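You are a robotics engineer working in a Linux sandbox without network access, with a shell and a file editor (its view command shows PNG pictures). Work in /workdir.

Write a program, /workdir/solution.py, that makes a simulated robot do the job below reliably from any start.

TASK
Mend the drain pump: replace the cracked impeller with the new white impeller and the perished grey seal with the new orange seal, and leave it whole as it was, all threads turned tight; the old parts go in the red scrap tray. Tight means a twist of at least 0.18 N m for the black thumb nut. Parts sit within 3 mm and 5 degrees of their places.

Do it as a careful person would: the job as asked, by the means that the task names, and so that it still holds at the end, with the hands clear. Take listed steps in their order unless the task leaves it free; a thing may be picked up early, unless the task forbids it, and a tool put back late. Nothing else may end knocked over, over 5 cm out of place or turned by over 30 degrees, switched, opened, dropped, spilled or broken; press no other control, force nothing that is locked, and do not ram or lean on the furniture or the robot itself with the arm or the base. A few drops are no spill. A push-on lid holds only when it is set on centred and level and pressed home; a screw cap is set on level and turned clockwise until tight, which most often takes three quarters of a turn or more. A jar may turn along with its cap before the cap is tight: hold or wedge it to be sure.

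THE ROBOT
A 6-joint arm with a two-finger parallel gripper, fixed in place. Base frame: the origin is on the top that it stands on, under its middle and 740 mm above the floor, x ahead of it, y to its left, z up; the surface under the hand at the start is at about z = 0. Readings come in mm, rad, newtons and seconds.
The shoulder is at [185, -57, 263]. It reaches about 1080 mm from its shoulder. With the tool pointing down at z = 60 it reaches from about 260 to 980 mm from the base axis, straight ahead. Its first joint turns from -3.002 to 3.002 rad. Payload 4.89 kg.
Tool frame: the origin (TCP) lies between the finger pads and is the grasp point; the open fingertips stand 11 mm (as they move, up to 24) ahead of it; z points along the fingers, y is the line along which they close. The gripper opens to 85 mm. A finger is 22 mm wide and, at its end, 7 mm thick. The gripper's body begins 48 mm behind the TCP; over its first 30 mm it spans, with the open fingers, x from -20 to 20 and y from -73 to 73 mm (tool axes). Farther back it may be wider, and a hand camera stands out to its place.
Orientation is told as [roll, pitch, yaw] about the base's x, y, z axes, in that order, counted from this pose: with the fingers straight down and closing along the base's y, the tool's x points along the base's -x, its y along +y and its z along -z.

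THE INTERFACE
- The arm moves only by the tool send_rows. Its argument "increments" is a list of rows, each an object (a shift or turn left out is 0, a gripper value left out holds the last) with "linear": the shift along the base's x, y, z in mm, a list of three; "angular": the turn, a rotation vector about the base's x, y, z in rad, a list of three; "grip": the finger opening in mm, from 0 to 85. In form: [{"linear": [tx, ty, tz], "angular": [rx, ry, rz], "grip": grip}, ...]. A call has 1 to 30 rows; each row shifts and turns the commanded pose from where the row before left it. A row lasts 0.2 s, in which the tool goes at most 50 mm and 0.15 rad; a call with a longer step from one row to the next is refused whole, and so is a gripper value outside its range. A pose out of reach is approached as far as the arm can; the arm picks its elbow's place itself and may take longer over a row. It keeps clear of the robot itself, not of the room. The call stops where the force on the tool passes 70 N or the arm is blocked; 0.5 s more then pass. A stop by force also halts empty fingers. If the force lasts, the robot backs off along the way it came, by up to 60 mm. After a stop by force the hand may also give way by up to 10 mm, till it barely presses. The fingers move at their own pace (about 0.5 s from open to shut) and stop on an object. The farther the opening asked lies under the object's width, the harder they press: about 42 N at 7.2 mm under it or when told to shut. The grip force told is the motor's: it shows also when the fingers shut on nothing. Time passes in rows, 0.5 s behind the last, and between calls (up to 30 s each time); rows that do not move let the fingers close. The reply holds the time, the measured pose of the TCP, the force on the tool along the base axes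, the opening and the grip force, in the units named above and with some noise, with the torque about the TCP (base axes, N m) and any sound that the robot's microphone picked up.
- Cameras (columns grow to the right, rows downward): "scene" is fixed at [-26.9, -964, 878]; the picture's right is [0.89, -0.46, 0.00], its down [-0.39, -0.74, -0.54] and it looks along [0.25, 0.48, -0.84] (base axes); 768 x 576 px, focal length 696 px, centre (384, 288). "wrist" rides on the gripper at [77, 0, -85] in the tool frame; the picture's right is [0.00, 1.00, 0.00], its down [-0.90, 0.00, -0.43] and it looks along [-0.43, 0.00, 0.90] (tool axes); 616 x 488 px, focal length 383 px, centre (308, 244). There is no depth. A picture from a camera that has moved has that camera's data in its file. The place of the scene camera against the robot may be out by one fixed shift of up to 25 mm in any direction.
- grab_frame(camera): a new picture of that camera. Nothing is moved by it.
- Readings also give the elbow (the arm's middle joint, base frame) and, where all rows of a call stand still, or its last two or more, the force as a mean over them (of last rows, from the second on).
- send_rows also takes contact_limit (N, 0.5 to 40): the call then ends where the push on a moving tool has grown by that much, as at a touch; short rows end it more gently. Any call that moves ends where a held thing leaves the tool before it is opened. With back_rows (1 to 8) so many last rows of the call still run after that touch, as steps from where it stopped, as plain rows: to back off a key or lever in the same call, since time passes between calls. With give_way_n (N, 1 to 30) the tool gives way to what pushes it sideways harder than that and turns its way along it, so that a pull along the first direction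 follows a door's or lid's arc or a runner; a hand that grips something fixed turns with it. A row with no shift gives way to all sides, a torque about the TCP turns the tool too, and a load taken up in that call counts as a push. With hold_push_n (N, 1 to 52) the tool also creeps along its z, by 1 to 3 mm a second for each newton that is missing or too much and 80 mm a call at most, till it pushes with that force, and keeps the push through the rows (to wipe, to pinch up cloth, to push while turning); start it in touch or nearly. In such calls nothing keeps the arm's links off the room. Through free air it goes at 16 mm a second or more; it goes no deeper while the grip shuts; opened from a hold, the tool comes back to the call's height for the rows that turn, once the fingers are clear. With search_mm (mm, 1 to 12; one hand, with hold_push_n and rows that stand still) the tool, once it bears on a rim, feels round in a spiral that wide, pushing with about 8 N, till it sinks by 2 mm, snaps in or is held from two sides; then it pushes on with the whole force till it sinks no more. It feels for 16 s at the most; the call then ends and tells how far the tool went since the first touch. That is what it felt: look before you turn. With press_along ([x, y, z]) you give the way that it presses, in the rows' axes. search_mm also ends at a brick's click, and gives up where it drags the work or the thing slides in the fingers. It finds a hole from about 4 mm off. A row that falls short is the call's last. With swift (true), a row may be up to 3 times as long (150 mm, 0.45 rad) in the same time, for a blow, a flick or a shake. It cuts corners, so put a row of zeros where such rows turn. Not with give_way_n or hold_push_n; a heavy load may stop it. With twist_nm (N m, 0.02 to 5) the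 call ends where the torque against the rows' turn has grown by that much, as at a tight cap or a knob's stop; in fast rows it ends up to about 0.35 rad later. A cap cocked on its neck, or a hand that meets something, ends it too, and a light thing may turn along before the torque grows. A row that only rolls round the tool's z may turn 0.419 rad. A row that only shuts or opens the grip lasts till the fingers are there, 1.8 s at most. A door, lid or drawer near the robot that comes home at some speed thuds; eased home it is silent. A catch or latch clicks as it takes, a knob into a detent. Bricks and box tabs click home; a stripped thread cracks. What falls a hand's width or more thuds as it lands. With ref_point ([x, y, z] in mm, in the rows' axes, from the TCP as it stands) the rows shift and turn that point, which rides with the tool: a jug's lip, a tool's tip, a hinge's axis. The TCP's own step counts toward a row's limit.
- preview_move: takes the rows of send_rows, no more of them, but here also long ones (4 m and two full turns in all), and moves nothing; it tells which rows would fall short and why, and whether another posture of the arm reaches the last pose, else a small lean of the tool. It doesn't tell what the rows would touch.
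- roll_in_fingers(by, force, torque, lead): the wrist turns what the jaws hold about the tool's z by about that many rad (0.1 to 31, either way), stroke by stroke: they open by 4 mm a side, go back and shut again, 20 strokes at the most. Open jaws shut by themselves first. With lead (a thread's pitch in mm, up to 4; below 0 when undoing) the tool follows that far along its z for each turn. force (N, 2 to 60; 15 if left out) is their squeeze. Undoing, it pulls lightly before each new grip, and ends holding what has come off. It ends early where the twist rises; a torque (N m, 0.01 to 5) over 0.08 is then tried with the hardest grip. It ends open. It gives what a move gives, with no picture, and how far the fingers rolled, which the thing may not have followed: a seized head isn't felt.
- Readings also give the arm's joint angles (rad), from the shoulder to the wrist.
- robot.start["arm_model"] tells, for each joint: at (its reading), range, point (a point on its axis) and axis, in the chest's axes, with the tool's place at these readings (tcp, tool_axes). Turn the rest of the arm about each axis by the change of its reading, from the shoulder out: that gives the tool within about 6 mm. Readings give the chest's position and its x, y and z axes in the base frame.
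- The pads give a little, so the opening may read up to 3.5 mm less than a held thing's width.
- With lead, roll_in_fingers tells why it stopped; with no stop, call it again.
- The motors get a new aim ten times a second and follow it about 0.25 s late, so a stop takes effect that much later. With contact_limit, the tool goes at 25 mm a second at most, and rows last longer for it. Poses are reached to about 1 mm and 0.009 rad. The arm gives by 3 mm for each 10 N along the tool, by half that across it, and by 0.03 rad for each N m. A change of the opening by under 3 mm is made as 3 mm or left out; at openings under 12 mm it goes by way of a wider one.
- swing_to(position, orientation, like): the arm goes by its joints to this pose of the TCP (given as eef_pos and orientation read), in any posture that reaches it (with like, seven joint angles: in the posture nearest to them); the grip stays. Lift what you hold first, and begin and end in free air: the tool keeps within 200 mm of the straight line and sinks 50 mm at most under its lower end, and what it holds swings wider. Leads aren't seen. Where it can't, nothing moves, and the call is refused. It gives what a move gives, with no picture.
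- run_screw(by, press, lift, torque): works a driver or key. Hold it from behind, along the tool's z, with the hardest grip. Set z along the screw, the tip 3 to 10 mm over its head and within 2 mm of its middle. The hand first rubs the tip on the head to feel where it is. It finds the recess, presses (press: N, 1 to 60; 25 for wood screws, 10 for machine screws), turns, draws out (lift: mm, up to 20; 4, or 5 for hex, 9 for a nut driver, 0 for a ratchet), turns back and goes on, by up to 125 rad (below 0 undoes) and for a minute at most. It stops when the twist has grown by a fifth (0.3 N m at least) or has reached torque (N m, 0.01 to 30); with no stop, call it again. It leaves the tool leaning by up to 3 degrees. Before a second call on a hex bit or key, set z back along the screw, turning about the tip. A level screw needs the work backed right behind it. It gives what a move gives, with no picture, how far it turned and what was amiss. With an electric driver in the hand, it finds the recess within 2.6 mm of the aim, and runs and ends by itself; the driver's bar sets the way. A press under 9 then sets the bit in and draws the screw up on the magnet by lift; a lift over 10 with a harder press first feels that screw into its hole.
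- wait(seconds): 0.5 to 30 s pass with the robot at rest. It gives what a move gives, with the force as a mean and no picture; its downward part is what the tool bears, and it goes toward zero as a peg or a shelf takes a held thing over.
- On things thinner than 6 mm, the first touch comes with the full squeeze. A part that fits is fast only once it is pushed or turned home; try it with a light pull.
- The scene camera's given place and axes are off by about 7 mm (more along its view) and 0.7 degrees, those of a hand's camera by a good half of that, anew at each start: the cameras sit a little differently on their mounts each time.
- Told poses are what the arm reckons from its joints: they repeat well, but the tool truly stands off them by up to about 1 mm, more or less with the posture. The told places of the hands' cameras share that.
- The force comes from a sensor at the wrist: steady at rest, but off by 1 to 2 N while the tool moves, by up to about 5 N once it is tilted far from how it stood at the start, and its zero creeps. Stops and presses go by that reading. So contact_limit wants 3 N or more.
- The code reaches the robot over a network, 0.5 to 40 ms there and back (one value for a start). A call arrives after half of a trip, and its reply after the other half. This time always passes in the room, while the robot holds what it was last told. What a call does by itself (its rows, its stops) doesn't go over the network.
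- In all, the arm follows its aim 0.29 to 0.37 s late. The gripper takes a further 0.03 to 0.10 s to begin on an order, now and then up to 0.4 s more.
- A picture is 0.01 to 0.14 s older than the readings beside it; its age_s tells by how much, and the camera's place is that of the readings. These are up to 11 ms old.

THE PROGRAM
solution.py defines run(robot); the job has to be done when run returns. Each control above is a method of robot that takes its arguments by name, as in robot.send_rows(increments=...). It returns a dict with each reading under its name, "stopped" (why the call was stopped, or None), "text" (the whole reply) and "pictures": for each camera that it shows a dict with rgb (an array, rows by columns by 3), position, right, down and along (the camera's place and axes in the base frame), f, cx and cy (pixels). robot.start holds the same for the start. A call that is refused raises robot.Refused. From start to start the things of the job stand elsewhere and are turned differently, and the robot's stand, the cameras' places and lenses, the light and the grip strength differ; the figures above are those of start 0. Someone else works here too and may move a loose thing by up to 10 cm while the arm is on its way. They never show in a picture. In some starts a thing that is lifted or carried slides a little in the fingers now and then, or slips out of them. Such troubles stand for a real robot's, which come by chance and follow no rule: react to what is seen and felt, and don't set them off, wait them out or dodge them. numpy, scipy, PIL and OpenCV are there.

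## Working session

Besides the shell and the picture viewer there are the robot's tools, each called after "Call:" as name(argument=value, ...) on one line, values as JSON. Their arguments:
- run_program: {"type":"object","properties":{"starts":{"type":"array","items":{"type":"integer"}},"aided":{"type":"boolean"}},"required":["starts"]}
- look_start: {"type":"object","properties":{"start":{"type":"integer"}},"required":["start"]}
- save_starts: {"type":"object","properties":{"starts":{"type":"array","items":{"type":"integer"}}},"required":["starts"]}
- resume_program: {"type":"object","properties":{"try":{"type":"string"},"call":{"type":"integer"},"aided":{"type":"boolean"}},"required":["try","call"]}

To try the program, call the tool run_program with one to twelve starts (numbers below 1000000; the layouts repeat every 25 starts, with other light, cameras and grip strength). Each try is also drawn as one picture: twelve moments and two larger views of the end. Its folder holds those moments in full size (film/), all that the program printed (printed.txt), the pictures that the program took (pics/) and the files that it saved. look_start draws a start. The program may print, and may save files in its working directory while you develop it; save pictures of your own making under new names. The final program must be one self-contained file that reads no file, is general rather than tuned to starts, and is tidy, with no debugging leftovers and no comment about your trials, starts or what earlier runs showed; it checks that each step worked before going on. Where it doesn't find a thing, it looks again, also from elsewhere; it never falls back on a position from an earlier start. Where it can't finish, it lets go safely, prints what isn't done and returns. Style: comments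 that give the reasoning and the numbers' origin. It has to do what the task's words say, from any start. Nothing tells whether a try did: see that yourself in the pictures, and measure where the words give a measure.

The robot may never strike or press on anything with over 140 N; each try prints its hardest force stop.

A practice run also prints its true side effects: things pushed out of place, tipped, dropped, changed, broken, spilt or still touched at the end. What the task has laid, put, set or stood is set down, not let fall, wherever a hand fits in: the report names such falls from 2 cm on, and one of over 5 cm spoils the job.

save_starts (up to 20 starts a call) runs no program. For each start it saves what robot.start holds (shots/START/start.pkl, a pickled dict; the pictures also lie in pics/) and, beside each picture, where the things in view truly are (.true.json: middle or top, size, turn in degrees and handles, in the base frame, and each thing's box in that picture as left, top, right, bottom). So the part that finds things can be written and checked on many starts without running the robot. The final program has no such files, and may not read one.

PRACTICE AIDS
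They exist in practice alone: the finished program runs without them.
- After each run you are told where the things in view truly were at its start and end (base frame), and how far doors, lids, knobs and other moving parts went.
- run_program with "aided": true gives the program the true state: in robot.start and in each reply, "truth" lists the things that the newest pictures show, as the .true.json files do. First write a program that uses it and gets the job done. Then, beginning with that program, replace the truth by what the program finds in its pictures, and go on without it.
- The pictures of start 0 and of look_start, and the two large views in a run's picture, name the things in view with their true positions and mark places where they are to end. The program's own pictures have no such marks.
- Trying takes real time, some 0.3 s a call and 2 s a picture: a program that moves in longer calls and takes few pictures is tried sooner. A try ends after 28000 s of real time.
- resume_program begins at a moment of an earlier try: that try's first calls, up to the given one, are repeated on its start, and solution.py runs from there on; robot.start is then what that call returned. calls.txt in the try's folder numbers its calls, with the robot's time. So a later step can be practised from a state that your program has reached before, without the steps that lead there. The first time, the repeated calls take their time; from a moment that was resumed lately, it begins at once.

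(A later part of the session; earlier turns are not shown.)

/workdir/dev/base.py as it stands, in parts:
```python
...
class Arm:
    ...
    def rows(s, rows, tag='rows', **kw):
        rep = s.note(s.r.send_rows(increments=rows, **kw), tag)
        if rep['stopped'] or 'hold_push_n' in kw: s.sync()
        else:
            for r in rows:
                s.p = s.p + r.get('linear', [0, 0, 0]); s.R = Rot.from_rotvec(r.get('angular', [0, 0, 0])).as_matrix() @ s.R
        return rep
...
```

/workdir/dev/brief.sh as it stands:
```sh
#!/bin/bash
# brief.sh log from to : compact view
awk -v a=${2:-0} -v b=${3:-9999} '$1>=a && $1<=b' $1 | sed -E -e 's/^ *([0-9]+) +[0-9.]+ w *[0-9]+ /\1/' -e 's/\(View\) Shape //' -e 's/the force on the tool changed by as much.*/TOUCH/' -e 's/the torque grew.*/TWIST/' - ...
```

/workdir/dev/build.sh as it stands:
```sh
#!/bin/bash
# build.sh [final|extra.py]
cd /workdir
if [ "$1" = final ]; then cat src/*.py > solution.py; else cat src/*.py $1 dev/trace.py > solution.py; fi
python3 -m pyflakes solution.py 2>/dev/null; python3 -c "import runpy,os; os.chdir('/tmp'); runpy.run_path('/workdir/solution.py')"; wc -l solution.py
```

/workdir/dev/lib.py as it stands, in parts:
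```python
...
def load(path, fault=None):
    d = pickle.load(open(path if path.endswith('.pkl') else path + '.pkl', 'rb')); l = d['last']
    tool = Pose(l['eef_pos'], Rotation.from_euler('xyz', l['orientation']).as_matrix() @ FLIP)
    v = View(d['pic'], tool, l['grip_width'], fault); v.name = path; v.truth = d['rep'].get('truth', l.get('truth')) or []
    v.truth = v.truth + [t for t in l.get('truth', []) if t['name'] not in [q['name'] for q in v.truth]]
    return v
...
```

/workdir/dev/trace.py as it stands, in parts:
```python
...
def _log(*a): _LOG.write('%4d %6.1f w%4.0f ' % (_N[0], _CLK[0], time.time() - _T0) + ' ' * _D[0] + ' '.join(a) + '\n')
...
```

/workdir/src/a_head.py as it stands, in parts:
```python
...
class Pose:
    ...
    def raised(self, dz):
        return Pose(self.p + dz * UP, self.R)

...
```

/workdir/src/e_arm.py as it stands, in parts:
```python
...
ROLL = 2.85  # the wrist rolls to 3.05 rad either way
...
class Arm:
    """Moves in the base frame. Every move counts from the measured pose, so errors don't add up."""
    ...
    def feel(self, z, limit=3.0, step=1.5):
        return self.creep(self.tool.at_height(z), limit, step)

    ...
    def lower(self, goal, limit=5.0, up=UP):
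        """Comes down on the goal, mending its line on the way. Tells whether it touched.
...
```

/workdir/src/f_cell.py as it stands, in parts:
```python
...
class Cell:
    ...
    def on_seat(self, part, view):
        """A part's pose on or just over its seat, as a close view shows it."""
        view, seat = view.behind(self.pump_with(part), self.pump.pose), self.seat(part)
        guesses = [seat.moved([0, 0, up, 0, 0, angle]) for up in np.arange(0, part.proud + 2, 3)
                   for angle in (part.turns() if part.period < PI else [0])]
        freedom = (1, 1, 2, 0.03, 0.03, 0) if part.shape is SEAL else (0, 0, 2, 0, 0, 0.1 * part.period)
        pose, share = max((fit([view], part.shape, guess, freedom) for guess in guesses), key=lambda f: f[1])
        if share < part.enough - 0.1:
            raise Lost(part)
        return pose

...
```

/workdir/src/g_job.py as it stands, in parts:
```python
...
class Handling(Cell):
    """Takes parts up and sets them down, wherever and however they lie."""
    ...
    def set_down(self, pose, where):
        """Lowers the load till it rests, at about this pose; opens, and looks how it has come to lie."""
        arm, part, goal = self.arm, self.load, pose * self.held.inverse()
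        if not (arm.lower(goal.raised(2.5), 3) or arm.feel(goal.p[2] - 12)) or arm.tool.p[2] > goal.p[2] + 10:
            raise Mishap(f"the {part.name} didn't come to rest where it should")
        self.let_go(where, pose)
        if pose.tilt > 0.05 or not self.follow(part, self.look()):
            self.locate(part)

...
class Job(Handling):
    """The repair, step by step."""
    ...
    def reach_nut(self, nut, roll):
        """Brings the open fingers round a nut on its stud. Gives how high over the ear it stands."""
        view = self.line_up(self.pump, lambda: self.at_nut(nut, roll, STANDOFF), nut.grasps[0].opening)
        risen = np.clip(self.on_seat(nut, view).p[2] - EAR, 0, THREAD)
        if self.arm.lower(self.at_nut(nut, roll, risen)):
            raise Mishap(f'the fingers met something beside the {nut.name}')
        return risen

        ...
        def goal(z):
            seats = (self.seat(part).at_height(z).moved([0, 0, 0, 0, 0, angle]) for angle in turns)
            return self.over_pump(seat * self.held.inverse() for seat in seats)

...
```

```bash
cd /workdir; python3 - <<'EOF'
import re
p='src/f_cell.py'; s=open(p).read()
s=s.replace("else (0, 0, 2, 0, 0, 0.1 * part.period)","else (0.3, 0.3, 2, 0, 0, 0.1 * part.period)")
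open(p,'w').write(s)
p='src/g_job.py'; s=open(p).read()
s=s.replace("""        if not (arm.lower(goal.raised(2.5), 3) or arm.feel(goal.p[2] - 12)) or""","""        # A part that hangs askew swings level before it is felt.
        if not (arm.lower(goal.raised(2.5), 3) or arm.feel(goal.p[2] - 28)) or""")
open(p,'w').write(s)
EOF
cat > dev/h1.py <<'EOF'

# ---- harness: lets go of the load at random moments ----
import random
_SALT = 1
_H = dict(rng=None, left=None, seen=set(), drops=0)
_lift0 = Handling.lift
def lift(self, part, grasp, pose):
    if _H['rng'] is None: _H['rng'] = random.Random(repr((np.round(self.pump.pose.p / 20), self.robot.start['eef_pos'], _SALT)))
    key = (part.name, self.new_seal.where == 'pump'); first = key not in _H['seen']; _H['seen'].add(key)
    _H['left'] = _H['rng'].randint(4, 38) if _H['rng'].random() < (0.55 if first else 0.05) else None
    return _lift0(self, part, grasp, pose)
Handling.lift = lift
_call0 = Arm.call
def _call(self, rows, **options):
    if self.carrying and _H['left'] is not None and 'hold_push_n' not in options and rows[0].get('linear'):
        k = _H['left']
        if k < len(rows):
            _H['left'] = None; rows = [dict(r) for r in rows[:k + 3]] + [{}]
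            rows[k]['grip'] = min(85, self.opening + 12)
            print('HARNESS drop', _JOB[0].load.name, 'call', _N[0]); _log('HARNESS drop')
            _call0(self, rows[:30], **options); stopped = self.stopped
            _call0(self, [{'grip': 0}, {}]); self.stopped = stopped or 'the held thing left the tool'
            return
        _H['left'] -= len(rows)
    _call0(self, rows, **options)
Arm.call = _call
_steps0 = Job.steps
Job.steps = lambda self: [s for s in _steps0(self) if not s[0].startswith(('tighten', 'check'))]
Job.run_down = lambda self, nut: self.reach_nut(nut, -ROLL) and None
EOF
dev/build.sh dev/h1.py
```

```text
1833 solution.py
```

Call:
run_program(starts=[0,1,2,4,5,6,7,10,11,12,14,22], aided=true)

```text
start 0: the program ran to its end; ended at 1205 s after 827 calls; force stops 0; side effects: none; picture: runs/023_start0/film.png
truly, at the start (base frame, mm): pump motor middle [246.0, -473.0, 70.0], turned -76.0 degrees; new orange seal middle [366.0, -293.0, 15.0], turned -47.0 degrees; grey pump chamber middle [233.0, -476.0, 110.0], turned -76.0 degrees; new white impeller middle [128.0, -357.0, 21.0], turned -79.0 degrees; black thumb nut middle [233.0, -420.0, 126.0], turned -76.0 degrees; black thumb nut middle [259.0, -525.0, 126.0], turned -76.0 degrees; tray top [192.0, -734.0, 13.0], turned -94.0 degrees
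truly, at the end (base frame, mm): pump motor middle [246.0, -473.0, 70.0], turned -76.0 degrees; grey pump chamber middle [233.0, -475.0, 110.0], turned -76.0 degrees; new white impeller middle [246.0, -473.0, 100.0], turned 105.0 degrees; black thumb nut middle [233.0, -420.0, 132.0], turned -107.0 degrees; black thumb nut middle [259.0, -525.0, 132.0], turned -118.0 degrees; cracked impeller middle [189.0, -771.0, 25.0], turned -89.0 degrees; perished grey seal middle [194.0, -707.0, 19.0], turned -91.0 degrees; tray top [192.0, -734.0, 13.0], turned -94.0 degrees; pump repair board middle [257.0, -528.0, 5.0], turned -94.0 degrees; drain pump leaflet middle [527.0, -518.0, 133.0], turned -94.0 degrees; red scrap tray middle [192.0, -734.0, 23.0], turned -94.0 degrees
HARNESS drop second thumb nut call 125
Mishap: the fingers lost the second thumb nut.
HARNESS drop chamber call 208
Mishap: the fingers lost the chamber.
HARNESS drop cracked impeller call 285
Mishap: the fingers lost the cracked impeller.
HARNESS drop new impeller call 413
Mishap: the fingers lost the new impeller.
HARNESS drop first thumb nut call 508
Mishap: the fingers lost the first thumb nut.
Mishap: the hand didn't get down to its place.
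Mishap: the picture doesn't show the first thumb nut.
Mishap: the picture doesn't show the first thumb nut.
HARNESS drop second thumb nut call 783
Mishap: the fingers lost the second thumb nut.
The pump is mended.
t 1205 wall 3063 cpu 204 calls 827

start 1: the program ran to its end; ended at 852 s after 514 calls; force stops 0; side effects: none; picture: runs/023_start1/film.png
truly, at the start (base frame, mm): pump motor middle [267.0, -441.0, 70.0], turned -72.0 degrees; new orange seal middle [396.0, -329.0, 15.0], turned 28.0 degrees; grey pump chamber middle [254.0, -445.0, 110.0], turned -72.0 degrees; new white impeller middle [286.0, -195.0, 21.0], turned 70.0 degrees; black thumb nut middle [250.0, -390.0, 126.0], turned -72.0 degrees; black thumb nut middle [284.0, -492.0, 126.0], turned -72.0 degrees; tray top [298.0, -694.0, 13.0], turned -85.0 degrees; drain pump leaflet middle [593.0, -406.0, 133.0], turned -85.0 degrees; pump repair board middle [329.0, -481.0, 5.0], turned -85.0 degrees
truly, at the end (base frame, mm): pump motor middle [267.0, -441.0, 70.0], turned -72.0 degrees; grey pump chamber middle [254.0, -445.0, 110.0], turned -72.0 degrees; new white impeller middle [267.0, -441.0, 100.0], turned 17.0 degrees; black thumb nut middle [250.0, -390.0, 132.0], turned 89.0 degrees; black thumb nut middle [284.0, -492.0, 132.0], turned -74.0 degrees; cracked impeller middle [302.0, -732.0, 25.0], turned -150.0 degrees; perished grey seal middle [295.0, -667.0, 19.0], turned -31.0 degrees; tray top [298.0, -695.0, 13.0], turned -85.0 degrees; pump repair board middle [329.0, -481.0, 5.0], turned -85.0 degrees; drain pump leaflet middle [593.0, -406.0, 133.0], turned -85.0 degrees; red scrap tray middle [298.0, -695.0, 23.0], turned -85.0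 degrees
HARNESS drop first thumb nut call 69
Mishap: the fingers lost the first thumb nut.
HARNESS drop cracked impeller call 209
Mishap: the fingers lost the cracked impeller.
HARNESS drop perished seal call 274
Mishap: the fingers lost the perished seal.
HARNESS drop new seal call 323
Mishap: the fingers lost the new seal.
Mishap: the picture doesn't show the chamber.
HARNESS drop chamber call 438
Mishap: the fingers lost the chamber.
HARNESS drop first thumb nut call 462
Mishap: the fingers lost the first thumb nut.
The pump is mended.
t 852 wall 2072 cpu 66 calls 514

start 2: the program ran to its end; ended at 997 s after 580 calls; force stops 0; side effects: none; picture: runs/023_start2/film.png
truly, at the start (base frame, mm): pump motor middle [292.0, -550.0, 70.0], turned -60.0 degrees; new orange seal middle [335.0, -393.0, 15.0], turned -142.0 degrees; grey pump chamber middle [280.0, -557.0, 110.0], turned -60.0 degrees; new white impeller middle [215.0, -262.0, 21.0], turned -56.0 degrees; black thumb nut middle [265.0, -504.0, 126.0], turned -60.0 degrees; black thumb nut middle [319.0, -597.0, 126.0], turned -60.0 degrees; tray top [240.0, -754.0, 13.0], turned -91.0 degrees
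truly, at the end (base frame, mm): pump motor middle [292.0, -550.0, 70.0], turned -60.0 degrees; grey pump chamber middle [281.0, -558.0, 110.0], turned -59.0 degrees; new white impeller middle [292.0, -550.0, 100.0], turned -61.0 degrees; black thumb nut middle [265.0, -503.0, 132.0], turned -105.0 degrees; black thumb nut middle [319.0, -597.0, 132.0], turned -50.0 degrees; cracked impeller middle [284.0, -778.0, 25.0], turned -179.0 degrees; perished grey seal middle [258.0, -723.0, 19.0], turned -59.0 degrees; tray top [270.0, -747.0, 13.0], turned -63.0 degrees; pump repair board middle [294.0, -545.0, 5.0], turned -91.0 degrees; drain pump leaflet middle [575.0, -490.0, 133.0], turned -92.0 degrees; red scrap tray middle [270.0, -747.0, 23.0], turned -63.0 degrees
HARNESS drop second thumb nut call 127
Mishap: the fingers lost the second thumb nut.
HARNESS drop second thumb nut call 174
Mishap: the fingers lost the second thumb nut.
HARNESS drop cracked impeller call 245
Mishap: the fingers lost the cracked impeller.
Mishap: the fingers missed the cracked impeller.
Mishap: the picture doesn't show the cracked impeller.
Mishap: the picture doesn't show the scrap tray.
HARNESS drop first thumb nut call 504
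Mishap: the picture doesn't show the second thumb nut.
The pump is mended.
t 997 wall 2609 cpu 123 calls 580

start 4: the program ran to its end; ended at 833 s after 501 calls; force stops 0; side effects: none; picture: runs/023_start4/film.png
truly, at the start (base frame, mm): pump motor middle [224.0, 478.0, 70.0], turned 110.0 degrees; new orange seal middle [212.0, 278.0, 15.0], turned 69.0 degrees; grey pump chamber middle [237.0, 482.0, 110.0], turned 110.0 degrees; new white impeller middle [309.0, 310.0, 21.0], turned -157.0 degrees; black thumb nut middle [243.0, 427.0, 126.0], turned 110.0 degrees; black thumb nut middle [205.0, 528.0, 126.0], turned 110.0 degrees; tray top [285.0, 676.0, 13.0], turned 95.0 degrees
truly, at the end (base frame, mm): pump motor middle [224.0, 478.0, 70.0], turned 110.0 degrees; grey pump chamber middle [237.0, 483.0, 110.0], turned 110.0 degrees; new white impeller middle [224.0, 478.0, 100.0], turned 20.0 degrees; black thumb nut middle [243.0, 427.0, 132.0], turned 151.0 degrees; black thumb nut middle [205.0, 528.0, 132.0], turned 121.0 degrees; cracked impeller middle [289.0, 635.0, 25.0], turned 120.0 degrees; perished grey seal middle [283.0, 702.0, 19.0], turned 119.0 degrees; tray top [285.0, 676.0, 13.0], turned 95.0 degrees; pump repair board middle [255.0, 462.0, 5.0], turned 95.0 degrees; drain pump leaflet middle [-33.0, 460.0, 133.0], turned 95.0 degrees; red scrap tray middle [285.0, 676.0, 23.0], turned 95.0 degrees
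HARNESS drop first thumb nut call 66
Mishap: the fingers lost the first thumb nut.
HARNESS drop chamber call 172
Mishap: the fingers lost the chamber.
HARNESS drop cracked impeller call 222
Mishap: the fingers lost the cracked impeller.
HARNESS drop new impeller call 353
Mishap: the fingers lost the new impeller.
HARNESS drop first thumb nut call 441
Mishap: the fingers lost the first thumb nut.
The pump is mended.
t 833 wall 2113 cpu 60 calls 501

start 5: the program ran to its end; ended at 853 s after 574 calls; force stops 0; side effects: none; picture: runs/023_start5/film.png
truly, at the start (base frame, mm): pump motor middle [295.0, -431.0, 70.0], turned -66.0 degrees; new orange seal middle [323.0, -270.0, 15.0], turned -19.0 degrees; grey pump chamber middle [283.0, -436.0, 110.0], turned -66.0 degrees; new white impeller middle [242.0, -281.0, 21.0], turned 1.0 degrees; black thumb nut middle [273.0, -382.0, 126.0], turned -66.0 degrees; black thumb nut middle [318.0, -480.0, 126.0], turned -66.0 degrees; perished grey seal middle [295.0, -431.0, 81.0], turned -66.0 degrees; tray top [299.0, -641.0, 13.0], turned -161.0 degrees; pump repair board middle [332.0, -486.0, 5.0], turned -85.0 degrees
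truly, at the end (base frame, mm): pump motor middle [295.0, -431.0, 70.0], turned -66.0 degrees; grey pump chamber middle [283.0, -437.0, 110.0], turned -66.0 degrees; new white impeller middle [295.0, -431.0, 100.0], turned 24.0 degrees; black thumb nut middle [273.0, -382.0, 132.0], turned -92.0 degrees; black thumb nut middle [318.0, -480.0, 132.0], turned 149.0 degrees; cracked impeller middle [263.0, -653.0, 25.0], turned 0.0 degrees; perished grey seal middle [323.0, -631.0, 19.0], turned -172.0 degrees; tray top [299.0, -641.0, 13.0], turned -161.0 degrees; pump repair board middle [332.0, -486.0, 5.0], turned -85.0 degrees; red scrap tray middle [299.0, -641.0, 23.0], turned -161.0 degrees; drain pump leaflet middle [599.0, -428.0, 133.0], turned -86.0 degrees
HARNESS drop first thumb nut call 72
HARNESS drop second thumb nut call 132
Mishap: the fingers lost the second thumb nut.
HARNESS drop chamber call 206
Mishap: the fingers lost the chamber.
HARNESS drop cracked impeller call 299
Mishap: the fingers lost the cracked impeller.
HARNESS drop perished seal call 357
Mishap: the fingers lost the perished seal.
The pump is mended.
t 853 wall 2174 cpu 51 calls 574

start 6: the program ran to its end; ended at 918 s after 496 calls; force stops 0; side effects: none; picture: runs/023_start6/film.png
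truly, at the start (base frame, mm): pump motor middle [304.0, -432.0, 70.0], turned -133.0 degrees; new orange seal middle [358.0, -267.0, 15.0], turned 151.0 degrees; grey pump chamber middle [294.0, -423.0, 110.0], turned -133.0 degrees; new white impeller middle [218.0, -256.0, 21.0], turned 110.0 degrees; black thumb nut middle [341.0, -392.0, 126.0], turned -133.0 degrees; black thumb nut middle [267.0, -471.0, 126.0], turned -133.0 degrees; tray top [270.0, -693.0, 13.0], turned -91.0 degrees; red scrap tray middle [270.0, -693.0, 23.0], turned -91.0 degrees; pump repair board middle [322.0, -483.0, 5.0], turned -91.0 degrees
truly, at the end (base frame, mm): pump motor middle [304.0, -432.0, 70.0], turned -133.0 degrees; grey pump chamber middle [294.0, -423.0, 110.0], turned -133.0 degrees; new white impeller middle [304.0, -432.0, 100.0], turned 48.0 degrees; black thumb nut middle [341.0, -392.0, 132.0], turned 77.0 degrees; black thumb nut middle [267.0, -472.0, 132.0], turned 26.0 degrees; cracked impeller middle [270.0, -732.0, 25.0], turned -89.0 degrees; perished grey seal middle [270.0, -666.0, 19.0], turned -49.0 degrees; tray top [270.0, -693.0, 13.0], turned -90.0 degrees; pump repair board middle [322.0, -483.0, 5.0], turned -91.0 degrees; drain pump leaflet middle [595.0, -440.0, 133.0], turned -91.0 degrees; red scrap tray middle [270.0, -693.0, 23.0], turned -90.0 degrees
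HARNESS drop first thumb nut call 68
HARNESS drop second thumb nut call 120
Mishap: the fingers lost the second thumb nut.
HARNESS drop chamber call 178
Mishap: the fingers lost the chamber.
HARNESS drop perished seal call 264
Mishap: the fingers lost the perished seal.
Mishap: the picture doesn't show the new impeller.
HARNESS drop chamber call 423
Mishap: the fingers lost the chamber.
The pump is mended.
t 918 wall 2320 cpu 146 calls 496

start 7: the program ran to its end; ended at 1049 s after 577 calls; force stops 0; side effects: none; picture: runs/023_start7/film.png
truly, at the start (base frame, mm): pump motor middle [291.0, -440.0, 70.0], turned -75.0 degrees; new orange seal middle [325.0, -283.0, 15.0], turned 109.0 degrees; grey pump chamber middle [278.0, -443.0, 110.0], turned -75.0 degrees; new white impeller middle [166.0, -534.0, 21.0], turned -28.0 degrees; black thumb nut middle [277.0, -388.0, 126.0], turned -75.0 degrees; black thumb nut middle [305.0, -492.0, 126.0], turned -75.0 degrees; tray top [253.0, -703.0, 13.0], turned -89.0 degrees; red scrap tray middle [253.0, -703.0, 23.0], turned -89.0 degrees; pump repair board middle [300.0, -493.0, 5.0], turned -89.0 degrees
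truly, at the end (base frame, mm): pump motor middle [291.0, -440.0, 70.0], turned -75.0 degrees; grey pump chamber middle [277.0, -445.0, 110.0], turned -75.0 degrees; new white impeller middle [291.0, -440.0, 100.0], turned -159.0 degrees; black thumb nut middle [276.0, -388.0, 132.0], turned -30.0 degrees; black thumb nut middle [305.0, -492.0, 132.0], turned 53.0 degrees; cracked impeller middle [256.0, -742.0, 25.0], turned -119.0 degrees; perished grey seal middle [256.0, -676.0, 19.0], turned 70.0 degrees; tray top [253.0, -704.0, 13.0], turned -89.0 degrees; pump repair board middle [301.0, -493.0, 5.0], turned -89.0 degrees; drain pump leaflet middle [570.0, -448.0, 133.0], turned -90.0 degrees; red scrap tray middle [253.0, -704.0, 23.0], turned -89.0 degrees
HARNESS drop cracked impeller call 184
Mishap: the fingers lost the cracked impeller.
HARNESS drop perished seal call 244
Mishap: the fingers lost the perished seal.
HARNESS drop new seal call 299
Mishap: the fingers lost the new seal.
HARNESS drop new impeller call 365
Mishap: the fingers lost the new impeller.
HARNESS drop new impeller call 422
Mishap: the fingers lost the new impeller.
HARNESS drop chamber call 465
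Mishap: the fingers lost the chamber.
HARNESS drop second thumb nut call 526
Mishap: the fingers lost the second thumb nut.
The pump is mended.
t 1049 wall 2567 cpu 128 calls 577

start 10: the program ran to its end; ended at 1515 s after 901 calls; force stops 0; side effects: none; picture: runs/023_start10/film.png
truly, at the start (base frame, mm): pump motor middle [232.0, -447.0, 70.0], turned -89.0 degrees; new orange seal middle [368.0, -440.0, 15.0], turned -121.0 degrees; grey pump chamber middle [218.0, -448.0, 110.0], turned -89.0 degrees; new white impeller middle [400.0, -210.0, 21.0], turned 61.0 degrees; black thumb nut middle [231.0, -393.0, 126.0], turned -89.0 degrees; black thumb nut middle [233.0, -501.0, 126.0], turned -89.0 degrees; tray top [211.0, -691.0, 13.0], turned -91.0 degrees; red scrap tray middle [211.0, -691.0, 23.0], turned -91.0 degrees; pump repair board middle [266.0, -482.0, 5.0], turned -91.0 degrees
truly, at the end (base frame, mm): pump motor middle [232.0, -447.0, 70.0], turned -89.0 degrees; grey pump chamber middle [218.0, -447.0, 110.0], turned -89.0 degrees; new white impeller middle [232.0, -447.0, 100.0], turned 2.0 degrees; black thumb nut middle [231.0, -393.0, 132.0], turned 145.0 degrees; black thumb nut middle [233.0, -501.0, 132.0], turned -165.0 degrees; cracked impeller middle [211.0, -729.0, 25.0], turned -89.0 degrees; perished grey seal middle [212.0, -663.0, 19.0], turned 149.0 degrees; tray top [211.0, -691.0, 13.0], turned -91.0 degrees; pump repair board middle [266.0, -482.0, 5.0], turned -91.0 degrees; drain pump leaflet middle [539.0, -456.0, 133.0], turned -91.0 degrees; red scrap tray middle [211.0, -691.0, 23.0], turned -91.0 degrees
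HARNESS drop second thumb nut call 136
Mishap: the fingers lost the second thumb nut.
HARNESS drop chamber call 194
Mishap: the fingers lost the chamber.
HARNESS drop perished seal call 291
Mishap: the fingers lost the perished seal.
HARNESS drop first thumb nut call 558
Mishap: the fingers lost the first thumb nut.
Mishap: the picture doesn't show the first thumb nut.
Mishap: the hand didn't get down to its place.
Mishap: the picture doesn't show the first thumb nut.
HARNESS drop first thumb nut call 765
Mishap: the fingers lost the first thumb nut.
Mishap: the hand can't get at the first thumb nut.
HARNESS drop second thumb nut call 879
Mishap: the fingers lost the second thumb nut.
The pump is mended.
t 1515 wall 3841 cpu 434 calls 901

start 11: the program ran to its end; ended at 1244 s after 752 calls; force stops 0; side effects: none; picture: runs/023_start11/film.png
truly, at the start (base frame, mm): pump motor middle [266.0, -472.0, 70.0], turned -59.0 degrees; new orange seal middle [249.0, -310.0, 15.0], turned -120.0 degrees; grey pump chamber middle [255.0, -478.0, 110.0], turned -59.0 degrees; new white impeller middle [123.0, -332.0, 21.0], turned -37.0 degrees; black thumb nut middle [238.0, -425.0, 126.0], turned -59.0 degrees; black thumb nut middle [294.0, -518.0, 126.0], turned -59.0 degrees; tray top [167.0, -683.0, 13.0], turned -93.0 degrees
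truly, at the end (base frame, mm): pump motor middle [266.0, -471.0, 70.0], turned -59.0 degrees; grey pump chamber middle [254.0, -478.0, 110.0], turned -59.0 degrees; black thumb nut middle [338.0, -345.0, 18.0], turned 71.0 degrees; black thumb nut middle [407.0, -61.0, 12.0], turned 24.0 degrees; cracked impeller middle [165.0, -721.0, 25.0], turned -90.0 degrees; perished grey seal middle [168.0, -655.0, 19.0], turned -63.0 degrees; tray top [167.0, -683.0, 13.0], turned -93.0 degrees; drain pump leaflet middle [512.0, -494.0, 133.0], turned -95.0 degrees; pump repair board middle [228.0, -476.0, 5.0], turned -93.0 degrees
HARNESS drop first thumb nut call 72
Mishap: the fingers lost the first thumb nut.
HARNESS drop first thumb nut call 97
Mishap: the fingers lost the first thumb nut.
Mishap: the hand didn't get down to its place.
HARNESS drop second thumb nut call 209
Mishap: the fingers lost the second thumb nut.
HARNESS drop chamber call 254
Mishap: the fingers lost the chamber.
HARNESS drop perished seal call 423
Mishap: the fingers lost the perished seal.
HARNESS drop new seal call 479
Mishap: the fingers lost the new seal.
HARNESS drop first thumb nut call 612
Mishap: the fingers lost the first thumb nut.
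Mishap: the hand can't get at the first thumb nut.
Stopped: the first thumb nut is nowhere to be seen. Not done: fit the first thumb nut; fit the second thumb nut.
t 1244 wall 3417 cpu 616 calls 752

start 12: the program ran to its end; ended at 862 s after 503 calls; force stops 0; side effects: none; picture: runs/023_start12/film.png
truly, at the start (base frame, mm): pump motor middle [260.0, -481.0, 70.0], turned 105.0 degrees; new orange seal middle [129.0, -652.0, 15.0], turned -85.0 degrees; grey pump chamber middle [273.0, -477.0, 110.0], turned 105.0 degrees; new white impeller middle [380.0, -464.0, 21.0], turned 71.0 degrees; black thumb nut middle [273.0, -533.0, 126.0], turned 105.0 degrees; black thumb nut middle [246.0, -429.0, 126.0], turned 105.0 degrees; cracked impeller middle [260.0, -481.0, 100.0], turned 105.0 degrees; tray top [302.0, -238.0, 13.0], turned 89.0 degrees; pump repair board middle [250.0, -448.0, 5.0], turned 89.0 degrees; red scrap tray middle [302.0, -238.0, 23.0], turned 89.0 degrees; drain pump leaflet middle [-24.0, -467.0, 133.0], turned 89.0 degrees
truly, at the end (base frame, mm): pump motor middle [260.0, -481.0, 70.0], turned 104.0 degrees; new orange seal middle [260.0, -482.0, 81.0], turned 8.0 degrees; grey pump chamber middle [272.0, -478.0, 110.0], turned 105.0 degrees; new white impeller middle [260.0, -481.0, 100.0], turned 15.0 degrees; black thumb nut middle [273.0, -533.0, 132.0], turned 81.0 degrees; black thumb nut middle [246.0, -429.0, 132.0], turned -87.0 degrees; cracked impeller middle [302.0, -275.0, 25.0], turned 90.0 degrees; perished grey seal middle [302.0, -212.0, 19.0], turned 118.0 degrees; tray top [302.0, -238.0, 13.0], turned 89.0 degrees; pump repair board middle [250.0, -448.0, 5.0], turned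 89.0 degrees; drain pump leaflet middle [-24.0, -467.0, 133.0], turned 89.0 degrees; red scrap tray middle [302.0, -238.0, 23.0], turned 89.0 degrees
HARNESS drop first thumb nut call 69
Mishap: the fingers lost the first thumb nut.
HARNESS drop chamber call 180
Mishap: the fingers lost the chamber.
HARNESS drop new seal call 287
Mishap: the fingers lost the new seal.
HARNESS drop chamber call 401
Mishap: the fingers lost the chamber.
HARNESS drop first thumb nut call 423
Mishap: the fingers lost the first thumb nut.
The pump is mended.
t 862 wall 2254 cpu 139 calls 503

start 14: the program ran to its end; ended at 1051 s after 600 calls; force stops 0; side effects: none; picture: runs/023_start14/film.png
truly, at the start (base frame, mm): pump motor middle [536.0, -176.0, 70.0], turned -58.0 degrees; new orange seal middle [490.0, -13.0, 15.0], turned -125.0 degrees; grey pump chamber middle [525.0, -183.0, 110.0], turned -58.0 degrees; new white impeller middle [281.0, -46.0, 21.0], turned -113.0 degrees; black thumb nut middle [508.0, -131.0, 126.0], turned -58.0 degrees; black thumb nut middle [565.0, -222.0, 126.0], turned -58.0 degrees; tray top [431.0, -337.0, 13.0], turned 171.0 degrees; red scrap tray middle [431.0, -337.0, 23.0], turned 171.0 degrees
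truly, at the end (base frame, mm): pump motor middle [536.0, -177.0, 70.0], turned -58.0 degrees; grey pump chamber middle [525.0, -185.0, 110.0], turned -57.0 degrees; new white impeller middle [536.0, -177.0, 100.0], turned 124.0 degrees; black thumb nut middle [507.0, -131.0, 132.0], turned 135.0 degrees; black thumb nut middle [565.0, -222.0, 132.0], turned -30.0 degrees; cracked impeller middle [469.0, -343.0, 25.0], turned -30.0 degrees; perished grey seal middle [403.0, -333.0, 19.0], turned -91.0 degrees; tray top [431.0, -337.0, 13.0], turned 171.0 degrees; pump repair board middle [508.0, -219.0, 5.0], turned -48.0 degrees; drain pump leaflet middle [702.0, -7.0, 133.0], turned -50.0 degrees; red scrap tray middle [431.0, -337.0, 23.0], turned 171.0 degrees
HARNESS drop first thumb nut call 66
Mishap: the fingers lost the first thumb nut.
Mishap: the fingers lost the second thumb nut.
HARNESS drop chamber call 208
Mishap: the fingers lost the chamber.
Mishap: the fingers lost the perished seal.
HARNESS drop chamber call 454
Mishap: the fingers lost the chamber.
Mishap: the picture doesn't show the first thumb nut.
HARNESS drop first thumb nut call 489
Mishap: the fingers lost the first thumb nut.
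HARNESS drop second thumb nut call 548
Mishap: the fingers lost the second thumb nut.
The pump is mended.
t 1051 wall 2695 cpu 190 calls 600

start 22: the program ran to its end; ended at 869 s after 527 calls; force stops 0; side effects: none; picture: runs/023_start22/film.png
truly, at the start (base frame, mm): pump motor middle [352.0, -441.0, 70.0], turned -137.0 degrees; new orange seal middle [342.0, -235.0, 15.0], turned 11.0 degrees; grey pump chamber middle [343.0, -431.0, 110.0], turned -137.0 degrees; new white impeller middle [202.0, -406.0, 21.0], turned 112.0 degrees; black thumb nut middle [391.0, -404.0, 126.0], turned -137.0 degrees; black thumb nut middle [313.0, -478.0, 126.0], turned -137.0 degrees; tray top [301.0, -668.0, 13.0], turned -85.0 degrees; red scrap tray middle [301.0, -668.0, 23.0], turned -85.0 degrees
truly, at the end (base frame, mm): pump motor middle [352.0, -441.0, 70.0], turned -137.0 degrees; grey pump chamber middle [343.0, -430.0, 110.0], turned -137.0 degrees; new white impeller middle [352.0, -441.0, 100.0], turned -47.0 degrees; black thumb nut middle [391.0, -404.0, 132.0], turned 102.0 degrees; black thumb nut middle [313.0, -478.0, 132.0], turned -130.0 degrees; cracked impeller middle [304.0, -706.0, 25.0], turned -89.0 degrees; perished grey seal middle [299.0, -641.0, 19.0], turned 82.0 degrees; tray top [301.0, -668.0, 13.0], turned -85.0 degrees; drain pump leaflet middle [609.0, -371.0, 133.0], turned -86.0 degrees; pump repair board middle [331.0, -455.0, 5.0], turned -85.0 degrees; red scrap tray middle [301.0, -668.0, 23.0], turned -85.0 degrees
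HARNESS drop second thumb nut call 135
Mishap: the fingers lost the second thumb nut.
HARNESS drop chamber call 184
Mishap: the fingers lost the chamber.
HARNESS drop perished seal call 273
Mishap: the fingers lost the perished seal.
HARNESS drop new impeller call 363
Mishap: the fingers lost the new impeller.
HARNESS drop chamber call 431
Mishap: the fingers lost the chamber.
HARNESS drop second thumb nut call 483
Mishap: the fingers lost the second thumb nut.
The pump is mended.
t 869 wall 2120 cpu 50 calls 527
```

```bash
cd /workdir; cat > dev/key.sh <<'EOF'
#!/bin/bash
# key.sh log from to : only the decisions, and the truth after the last move before each
awk -v a=${2:-0} -v b=${3:-9999} '$1>=a && $1<=b' $1 | sed -E -e 's/^ *([0-9]+) +[0-9.]+ w *[0-9]+ +/\1 /' -e 's/, /,/g' -e 's/\.0([],)])/\1/g' | awk '/TRUTH/{k=$3 $4; t[k]=$0; next} /= hunt|< best|> (recover|locate|survey|search|set_down|insert|park|lay_in|put_on|put_aside|discard|close_on)|HARNESS|! (put_on|put_aside|discard|recover)/{for(k in t){print "    " t[k]}; delete t; print}' | cut -c1-${W:-150}
EOF
chmod +x dev/key.sh; dev/key.sh runs/023_start0/log.txt 505 780
```

```text
    507 TRUTH black thumb nut [([226,-316,43],154,0)]
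507 > insert first thumb nut 131.00
    508 TRUTH black thumb nut [([226,-316,180],154,0)]
508 HARNESS drop
    509 TRUTH black thumb nut [([203,-221,18],-172,180)]
511 ! put_on Dropped('the part slipped from the fingers')
511 > recover Lost
512 > locate first thumb nut
520 = hunt <203.5 -220.5 27.6 y0.005 l0.013>v 0.74 cpu 101
520 > put_on first thumb nut
527 < best (<210.4 -212.9 39.0 y-2.312 l0.903>v,Grasp)
532 > close_on first thumb nut Grasp <212.8 -209.8 39.0 y-2.290 l0.903>v <206.0 -217.5 27.6 y-2.813 l0.013>v
    538 TRUTH black thumb nut [([203,-221,43],-171,180)]
538 > park 
    603 TRUTH black thumb nut [([203,-221,42],-171,180)]
649 < best (<50.1 -612.0 24.7 y-2.100 l1.050>v)
    653 TRUTH black thumb nut [([64,-590,44],126,68)]
654 > set_down <57.7 -599.2 20.3 y-1.892 l1.203> loose
    661 TRUTH black thumb nut [([73,-590,14],149,90)]
661 > locate first thumb nut
663 ! put_on Mishap("the hand didn't get down to its place")
663 > recover Mishap
664 > survey 
673 > put_on first thumb nut
674 < best (<64.8 -587.2 42.4 y-2.098 l0.153>v,Grasp)
677 ! put_on Lost("the picture doesn't show the first thumb nut")
677 > recover Lost
679 > locate first thumb nut
688 = hunt <68.9 -596.6 12.5 y1.032 l1.518> 0.62 cpu 4
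688 > put_on first thumb nut
689 < best (<72.2 -591.2 35.7 y-2.109 l0.018>v,Grasp)
692 > close_on first thumb nut Grasp <71.7 -591.5 35.7 y-2.125 l0.018>v <68.4 -596.9 12.5 y1.017 l1.518>
    698 TRUTH black thumb nut [([74,-590,38],149,90)]
698 > park 
702 < best (<196.6 -317.5 33.2 y0.520 l1.050>v)
    706 TRUTH black thumb nut [([179,-328,49],-70,29)]
707 > set_down <181.4 -326.0 16.7 y-2.617 l0.452> loose
    713 TRUTH black thumb nut [([185,-321,18],-71,0)]
714 > locate first thumb nut
724 = hunt <186.2 -320.5 9.4 y0.021 l0.039> 0.96 cpu 4
725 < best (<185.9 -320.3 39.0 y3.067 l0.000>v,Grasp)
    727 TRUTH black thumb nut [([241,-320,18],-71,0)]
728 ! put_on Lost("the picture doesn't show the first thumb nut")
728 > recover Lost
730 > locate first thumb nut
738 = hunt <240.0 -319.8 9.9 y0.017 l0.051> 0.91 cpu 4
738 > put_on first thumb nut
739 < best (<240.5 -319.8 39.0 y-0.519 l0.000>v,Grasp)
742 > close_on first thumb nut Grasp <240.5 -319.5 39.0 y-0.519 l0.000>v <240.5 -319.5 9.0 y0.004 l0.000>
    748 TRUTH black thumb nut [([241,-320,43],-71,0)]
748 > insert first thumb nut 131.00
    763 TRUTH black thumb nut [([259,-525,132],-118,0)]
773 > put_on second thumb nut
774 < best (<326.6 -612.5 39.0 y1.046 l0.000>v,Grasp)
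778 > close_on second thumb nut Grasp <325.4 -612.0 39.0 y1.045 l0.000>v <325.4 -612.0 9.0 y0.522 l0.000>
```

```bash
cd /workdir; dev/key.sh runs/023_start11/log.txt 610 780; dev/key.sh runs/023_start11/log.txt 95 150; echo; dev/key.sh runs/023_start2/log.txt 243 330
```

```text
610 < best (<199.8 -327.4 31.9 y0.524 l1.050>v)
    612 TRUTH black thumb nut [([185,-336,346],105,7)]
612 HARNESS drop
    614 TRUTH black thumb nut [([407,-61,12],24,46)]
615 ! put_on Dropped('the part slipped from the fingers')
615 > recover Lost
616 > locate first thumb nut
626 = hunt None 0.00 cpu 93
634 = hunt <-201.4 -463.8 15.2 y-1.684 l1.569> 0.44 cpu 34
634 > put_on first thumb nut
693 ! put_on Lost("the hand can't get at the first thumb nut")
693 > recover Lost
694 > locate first thumb nut
702 = hunt <-192.3 -463.8 16.8 y1.463 l1.560> 0.39 cpu 18
710 = hunt None 0.00 cpu 3
718 = hunt None 0.00 cpu 47
726 = hunt <246.5 -432.1 102.5 y2.061 l1.061>v 0.07 cpu 89
734 = hunt None 0.00 cpu 40
742 = hunt <452.1 -613.9 51.8 y3.080 l1.083> 0.13 cpu 122
750 = hunt <445.4 -324.3 25.6 y-0.413 l1.230> 0.26 cpu 50
750 ! recover Unfinished('the first thumb nut is nowhere to be seen')
    96 TRUTH black thumb nut [([360,-661,43],90,180)]
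96 > park 
97 < best (<348.2 -318.2 33.0 y1.051 l1.050>v)
97 HARNESS drop
    98 TRUTH black thumb nut [([361,-662,18],107,180)]
100 ! put_aside Dropped('the part slipped from the fingers')
100 > recover Lost
101 > locate first thumb nut
110 = hunt <361.3 -662.1 26.9 y0.182 l0.003>v 1.26 cpu 5
110 > put_aside first thumb nut
111 < best (<353.8 -660.0 37.2 y-0.269 l0.443>v,Grasp)
115 > close_on first thumb nut Grasp <353.6 -660.1 37.2 y-0.268 l0.443>v <361.0 -662.1 26.9 y0.779 l0.003>v
    121 TRUTH black thumb nut [([361,-663,43],107,180)]
121 > park 
127 < best (<290.1 -698.2 37.9 y-2.094 l0.840>v)
    129 TRUTH black thumb nut [([305,-677,308],11,122)]
129 ! put_aside Mishap("the hand didn't get down to its place")
129 > recover Mishap
129 > survey 
    137 TRUTH black thumb nut [([279,-453,392],165,129)]
138 > put_aside first thumb nut
138 > park 
139 < best (<351.9 -250.7 33.0 y1.047 l1.050>v)
    142 TRUTH black thumb nut [([341,-269,47],153,94)]
143 > set_down <346.6 -259.6 24.1 y1.185 l1.650> loose
    149 TRUTH black thumb nut [([338,-266,23],150,90)]
150 > locate first thumb nut

    243 TRUTH cracked impeller [([293,-550,125],-60,0)]
243 > lay_in_tray -38
244 < best (<239.8 -789.8 52.6 y-1.560 l0.004>v)
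    245 TRUTH cracked impeller [([293,-550,173],-60,0)]
245 HARNESS drop
    246 TRUTH cracked impeller [([268,-658,22],95,121)]
248 ! discard Dropped('the part slipped from the fingers')
248 > recover Lost
249 > locate cracked impeller
257 = hunt <260.6 -663.0 29.0 y-3.058 l1.040>v 0.47 cpu 43
257 > discard cracked impeller
258 < best (<256.1 -665.5 45.4 y0.549 l0.008>v,Grasp)
261 > close_on cracked impeller Grasp <254.5 -665.5 45.4 y0.504 l0.008>v <259.0 -663.1 29.0 y-3.104 l1.040>v
    266 TRUTH red scrap tray [([270,-747,23],-63,0)]
    265 TRUTH cracked impeller [([268,-649,27],-155,91)]
    266 TRUTH tray [([270,-747,13],-63,None)]
    265 TRUTH tray [([269,-746,15],-64,None)]
266 ! discard Lost('the fingers missed the cracked impeller')
266 > recover Lost
268 > locate cracked impeller
277 = hunt <274.4 -659.3 26.6 y-1.064 l1.546> 0.59 cpu 4
277 > discard cracked impeller
278 < best (<254.8 -639.6 45.6 y2.018 l0.485>v,Grasp)
282 ! discard Lost("the picture doesn't show the cracked impeller")
282 > recover Lost
284 > locate cracked impeller
294 = hunt <274.3 -659.2 26.5 y2.102 l1.536> 0.64 cpu 4
294 > discard cracked impeller
295 < best (<254.6 -639.8 45.8 y-1.124 l0.488>v,Grasp)
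299 > close_on cracked impeller Grasp <253.9 -640.6 45.8 y-1.101 l0.488>v <274.1 -659.6 26.5 y2.125 l1.536>
    305 TRUTH cracked impeller [([269,-649,52],-154,90)]
305 > lay_in_tray -38
310 < best (<241.1 -790.5 60.5 y-2.625 l0.525>v)
    313 TRUTH cracked impeller [([188,-821,139],-145,59)]
314 ! discard Lost("the picture doesn't show the scrap tray")
314 > recover Lost
    315 TRUTH cracked impeller [([188,-821,176],-145,59)]
315 > search scrap tray
    317 TRUTH cracked impeller [([262,-529,446],150,64)]
318 > discard cracked impeller
318 > lay_in_tray -38
    319 TRUTH cracked impeller [([262,-530,446],150,63)]
321 < best (<276.6 -777.9 54.0 y3.134 l1.050>v)
    325 TRUTH cracked impeller [([245,-780,56],-178,29)]
325 > set_down <283.0 -780.2 21.3 y1.578 l0.450> tray
```

```bash
cd /workdir; W=330 dev/brief.sh runs/023_start0/log.txt 660 664;  W=330 dev/brief.sh runs/023_start11/log.txt 127 129; W=200 dev/brief.sh runs/023_start0/log.txt 539 649 | grep preview | cut -c20-110 | sed -E 's/[0-9.]+/N/g' | sort | uniq -c; dev/key.sh runs/023_start10/log.txt 556 860
```

```text
660     . 1r [49.9,-611.6,22.6] [-0.035,0.995,-2.105] F[-1.61,0.95,0.51] Tz-0.31 g35.9/0 j0.13   
660         TRUTH black thumb nut [([73.0,-589.0,13.0],149.0,90)]
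661     . 4r [36.7,-637.3,41.3] [-0.035,0.995,-2.105] F[-1.4,2.0,-0.4] Tz-0.35 g35.9/0 j0.12   
661         TRUTH black thumb nut [([73.0,-590.0,14.0],149.0,90)]
661    > locate first thumb nut
662     . 8r [36.5,-637.1,350.2] [-0.033,0.996,-2.105] F[-1.7,1.2,-0.4] Tz-0.34 g35.9/0 j0.12   
663     . 23r [42.0,-627.0,349.1] [-0.021,0.726,-2.668] F[-1.5,0.4,0.9] Tz-0.16 g0.0/34 j0.55   {'out of reach,approached as far as the arm can': "row 7 (row 7: the arm would meet the robot's body; short by 2.0 mm and 0.087 rad)"}
663    ! locate Mishap("the hand didn't get down to its place")
663   ! set_down Mishap("the hand didn't get down to its place")
663  ! park Mishap("the hand didn't get down to its place")
663 ! fetch Mishap("the hand didn't get down to its place")
663! put_on Mishap("the hand didn't get down to its place")
663> recover Mishap
663 > withdraw 
664  . 1r [42.1,-626.9,349.2] [-0.016,0.721,-2.667] F[-1.8,0.38,0.48] Tz-0.17 g5.9/0 j0.55   
664 > survey 
127   . preview ok
127  < best (<290.1 -698.2 37.9 y-2.094 l0.840>v)
128  . 7r [353.2,-659.8,325.9] [0.005,-0.443,-0.27] F[1.0,-0.7,1.8] Tz-0.05 g26.7/51 j-1.18   
128      TRUTH black thumb nut [([361.0,-662.0,306.0],107.0,180)]
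129  . 24r [303.1,-689.5,325.5] [0.003,0.562,-1.702] F[-1.9,0.5,-2.5] Tz-0.17 g26.7/51 j0.21   {'out of reach,approached as far as the arm can': 'row 19 (row 19: joint 3 at its end (1 is at the shoulder); short by 3.0 mm and 0.087 rad)'}
129      TRUTH black thumb nut [([305.0,-677.0,308.0],11.0,122)]
129 ! park Mishap("the hand didn't get down to its place")
129! put_aside Mishap("the hand didn't get down to its place")
129> recover Mishap
129 > withdraw 
129 > survey 
      1 
      1 w N,N,N (row N: the arm would meet the robot's body; short by N mm and N rad; no cl
      1 w N,N,N (row N: the arm would meet the robot's body; short by N mm and N rad; no clea
      2 w N,N,N (row N: the arm would meet the robot's body; short by N mm and N rad; no clear
      1 w N,N,N,N (row N: joint N at its end (N is at the shoulder); short by N mm and N ra
      2 w N,N,N,N (row N: the arm would meet the robot's body; short by N mm and N rad; ano
      4 w N,N,N,N (row N: the arm would meet the robot's body; short by N mm and N rad; anot
      4 w N,N,N,N (row N: the arm would meet the robot's body; short by N mm and N rad; no c
      1 w N,N,N,N (row N: the arm would meet the robot's body; short by N mm and N rad; no cle
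      1 w N,N,N,N,N (row N: joint N at its end (N is at the shoulder); short by N mm and N r
      1 w N,N,N,N,N (row N: the arm can't take that pose from this posture; short by N mm and N
      2 w N,N,N,N,N (row N: the arm would meet the robot's body; short by N mm and N rad; an
      2 w N,N,N,N,N (row N: the arm would meet the robot's body; short by N mm and N rad; n
      4 w N,N,N,N,N (row N: the arm would meet the robot's body; short by N mm and N rad; no
     10 w N,N,N,N,N,N (row N: the arm would meet the robot's body; short by N mm and N rad;
     12 w N,N,N,N,N,N (row N: the arm would meet the robot's body; short by N mm and N rad; 
      6 w N,N,N,N,N,N (row N: the arm would meet the robot's body; short by N mm and N rad; n
     15 w N,N,N,N,N,N,N (row N: the arm would meet the robot's body; short by N mm and N rad
     23 w N,N,N,N,N,N,N,N (row N: the arm would meet the robot's body; short by N mm and N r
     10 w N,N,N,N,N,N,N,N,N (row N: the arm would meet the robot's body; short by N mm and N
      2 w N,N,N,N,N,N,N,N,N,N (row N: the arm would meet the robot's body; short by N mm and N
      2 w N,N,N,N,N,N,N,N,N,N,N (row N: the arm would meet the robot's body; short by N mm and
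      4 w N,N,N,N,N,N,N,N,N,N,N,N (row N: the arm would meet the robot's body; short by N mm 
    557 TRUTH black thumb nut [([80,-448,34],-57,0)]
557 > insert first thumb nut 131.00
    558 TRUTH black thumb nut [([80,-447,179],-57,0)]
558 HARNESS drop
    559 TRUTH black thumb nut [([29,-539,9],176,180)]
561 ! put_on Dropped('the part slipped from the fingers')
561 > recover Lost
562 > locate first thumb nut
570 = hunt <437.4 -532.0 35.2 y-0.119 l1.090>v 0.08 cpu 124
578 = hunt <439.8 -292.7 7.9 y2.833 l1.250> 0.28 cpu 55
586 = hunt <29.6 -538.6 19.1 y0.001 l0.005>v 1.31 cpu 30
586 > put_on first thumb nut
596 < best (<41.4 -541.7 27.9 y2.889 l0.742>v,Grasp)
600 > close_on first thumb nut Grasp <43.7 -542.8 27.9 y2.886 l0.742>v <31.9 -539.7 19.1 y1.315 l0.005>v
    606 TRUTH black thumb nut [([29,-539,35],176,180)]
606 > park 
612 < best (<80.4 -414.3 23.3 y-1.572 l1.050>v)
    616 TRUTH black thumb nut [([80,-394,37],47,78)]
617 > set_down <80.1 -403.6 14.0 y0.010 l1.357> loose
    623 TRUTH black thumb nut [([80,-390,14],1,90)]
624 > locate first thumb nut
634 = hunt <75.7 -402.0 41.4 y1.573 l1.560> 1.23 cpu 4
656 < best (<75.6 -391.6 59.4 y-1.569 l0.090>v,Grasp)
659 ! put_on Lost("the picture doesn't show the first thumb nut")
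659 > recover Lost
661 > locate first thumb nut
670 = hunt <79.2 -398.1 18.2 y1.626 l1.516> 0.89 cpu 5
670 > put_on first thumb nut
701 < best (<78.8 -388.6 36.7 y-1.524 l0.134>v,Grasp)
704 > close_on first thumb nut Grasp <79.9 -387.2 36.7 y-1.552 l0.134>v <80.1 -396.8 18.2 y1.589 l1.516>
    710 TRUTH black thumb nut [([80,-390,38],1,90)]
710 > park 
711 < best (<67.9 -512.6 25.7 y-2.099 l1.050>v)
    715 TRUTH black thumb nut [([76,-498,34],43,38)]
716 > set_down <73.5 -503.2 4.8 y1.047 l0.605> loose
    722 TRUTH black thumb nut [([77,-497,12],37,46)]
723 > locate first thumb nut
725 ! put_on Mishap("the hand didn't get down to its place")
725 > recover Mishap
726 > survey 
736 > put_on first thumb nut
737 < best (<79.9 -489.5 33.7 y0.604 l0.480>v,Grasp)
740 ! put_on Lost("the picture doesn't show the first thumb nut")
740 > recover Lost
742 > locate first thumb nut
752 = hunt <74.5 -502.1 5.7 y-1.986 l0.793> 1.18 cpu 5
752 > put_on first thumb nut
753 < best (<78.1 -493.4 32.1 y-1.958 l0.043>v,Grasp)
756 > close_on first thumb nut Grasp <78.0 -493.5 32.1 y-1.965 l0.043>v <74.4 -502.1 5.7 y1.177 l0.793>
    762 TRUTH black thumb nut [([77,-496,37],37,46)]
762 > park 
763 < best (<348.1 -327.0 36.1 y-1.570 l0.749>v)
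    765 TRUTH black thumb nut [([348,-316,296],68,1)]
765 HARNESS drop
    766 TRUTH black thumb nut [([430,-607,20],138,82)]
768 ! put_on Dropped('the part slipped from the fingers')
768 > recover Lost
769 > locate first thumb nut
779 = hunt <459.6 -291.0 25.9 y2.764 l1.253> 0.54 cpu 71
779 > put_on first thumb nut
779 ! put_on Lost("the hand can't get at the first thumb nut")
779 > recover Lost
780 > locate first thumb nut
788 = hunt <468.4 -298.5 41.0 y-0.272 l1.490> 0.36 cpu 39
796 = hunt None 0.00 cpu 20
804 = hunt <437.2 -599.7 20.0 y-2.397 l1.507> 0.75 cpu 9
804 > put_on first thumb nut
805 < best (<422.6 -613.3 41.4 y0.745 l0.457>v,Grasp)
810 > close_on first thumb nut Grasp <421.9 -614.3 41.4 y0.752 l0.457>v <436.5 -600.7 20.0 y-2.390 l1.507>
    814 TRUTH drain pump leaflet [([539,-456,133],-91,0)]
    816 TRUTH black thumb nut [([431,-606,43],135,81)]
816 > park 
818 < best (<352.6 -597.6 34.4 y-1.046 l0.838>v)
    821 TRUTH black thumb nut [([343,-581,40],62,8)]
822 > set_down <345.0 -584.4 10.7 y2.095 l0.210> loose
    827 TRUTH black thumb nut [([344,-584,18],65,0)]
828 > locate first thumb nut
838 = hunt <343.6 -582.8 8.8 y-1.043 l0.033> 0.90 cpu 4
839 < best (<343.7 -583.1 39.0 y2.475 l0.000>v,Grasp)
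842 > close_on first thumb nut Grasp <343.9 -583.6 39.0 y2.474 l0.000>v <343.9 -583.6 9.0 y-1.191 l0.000>
    848 TRUTH black thumb nut [([344,-584,43],65,0)]
848 > insert first thumb nut 131.00
```

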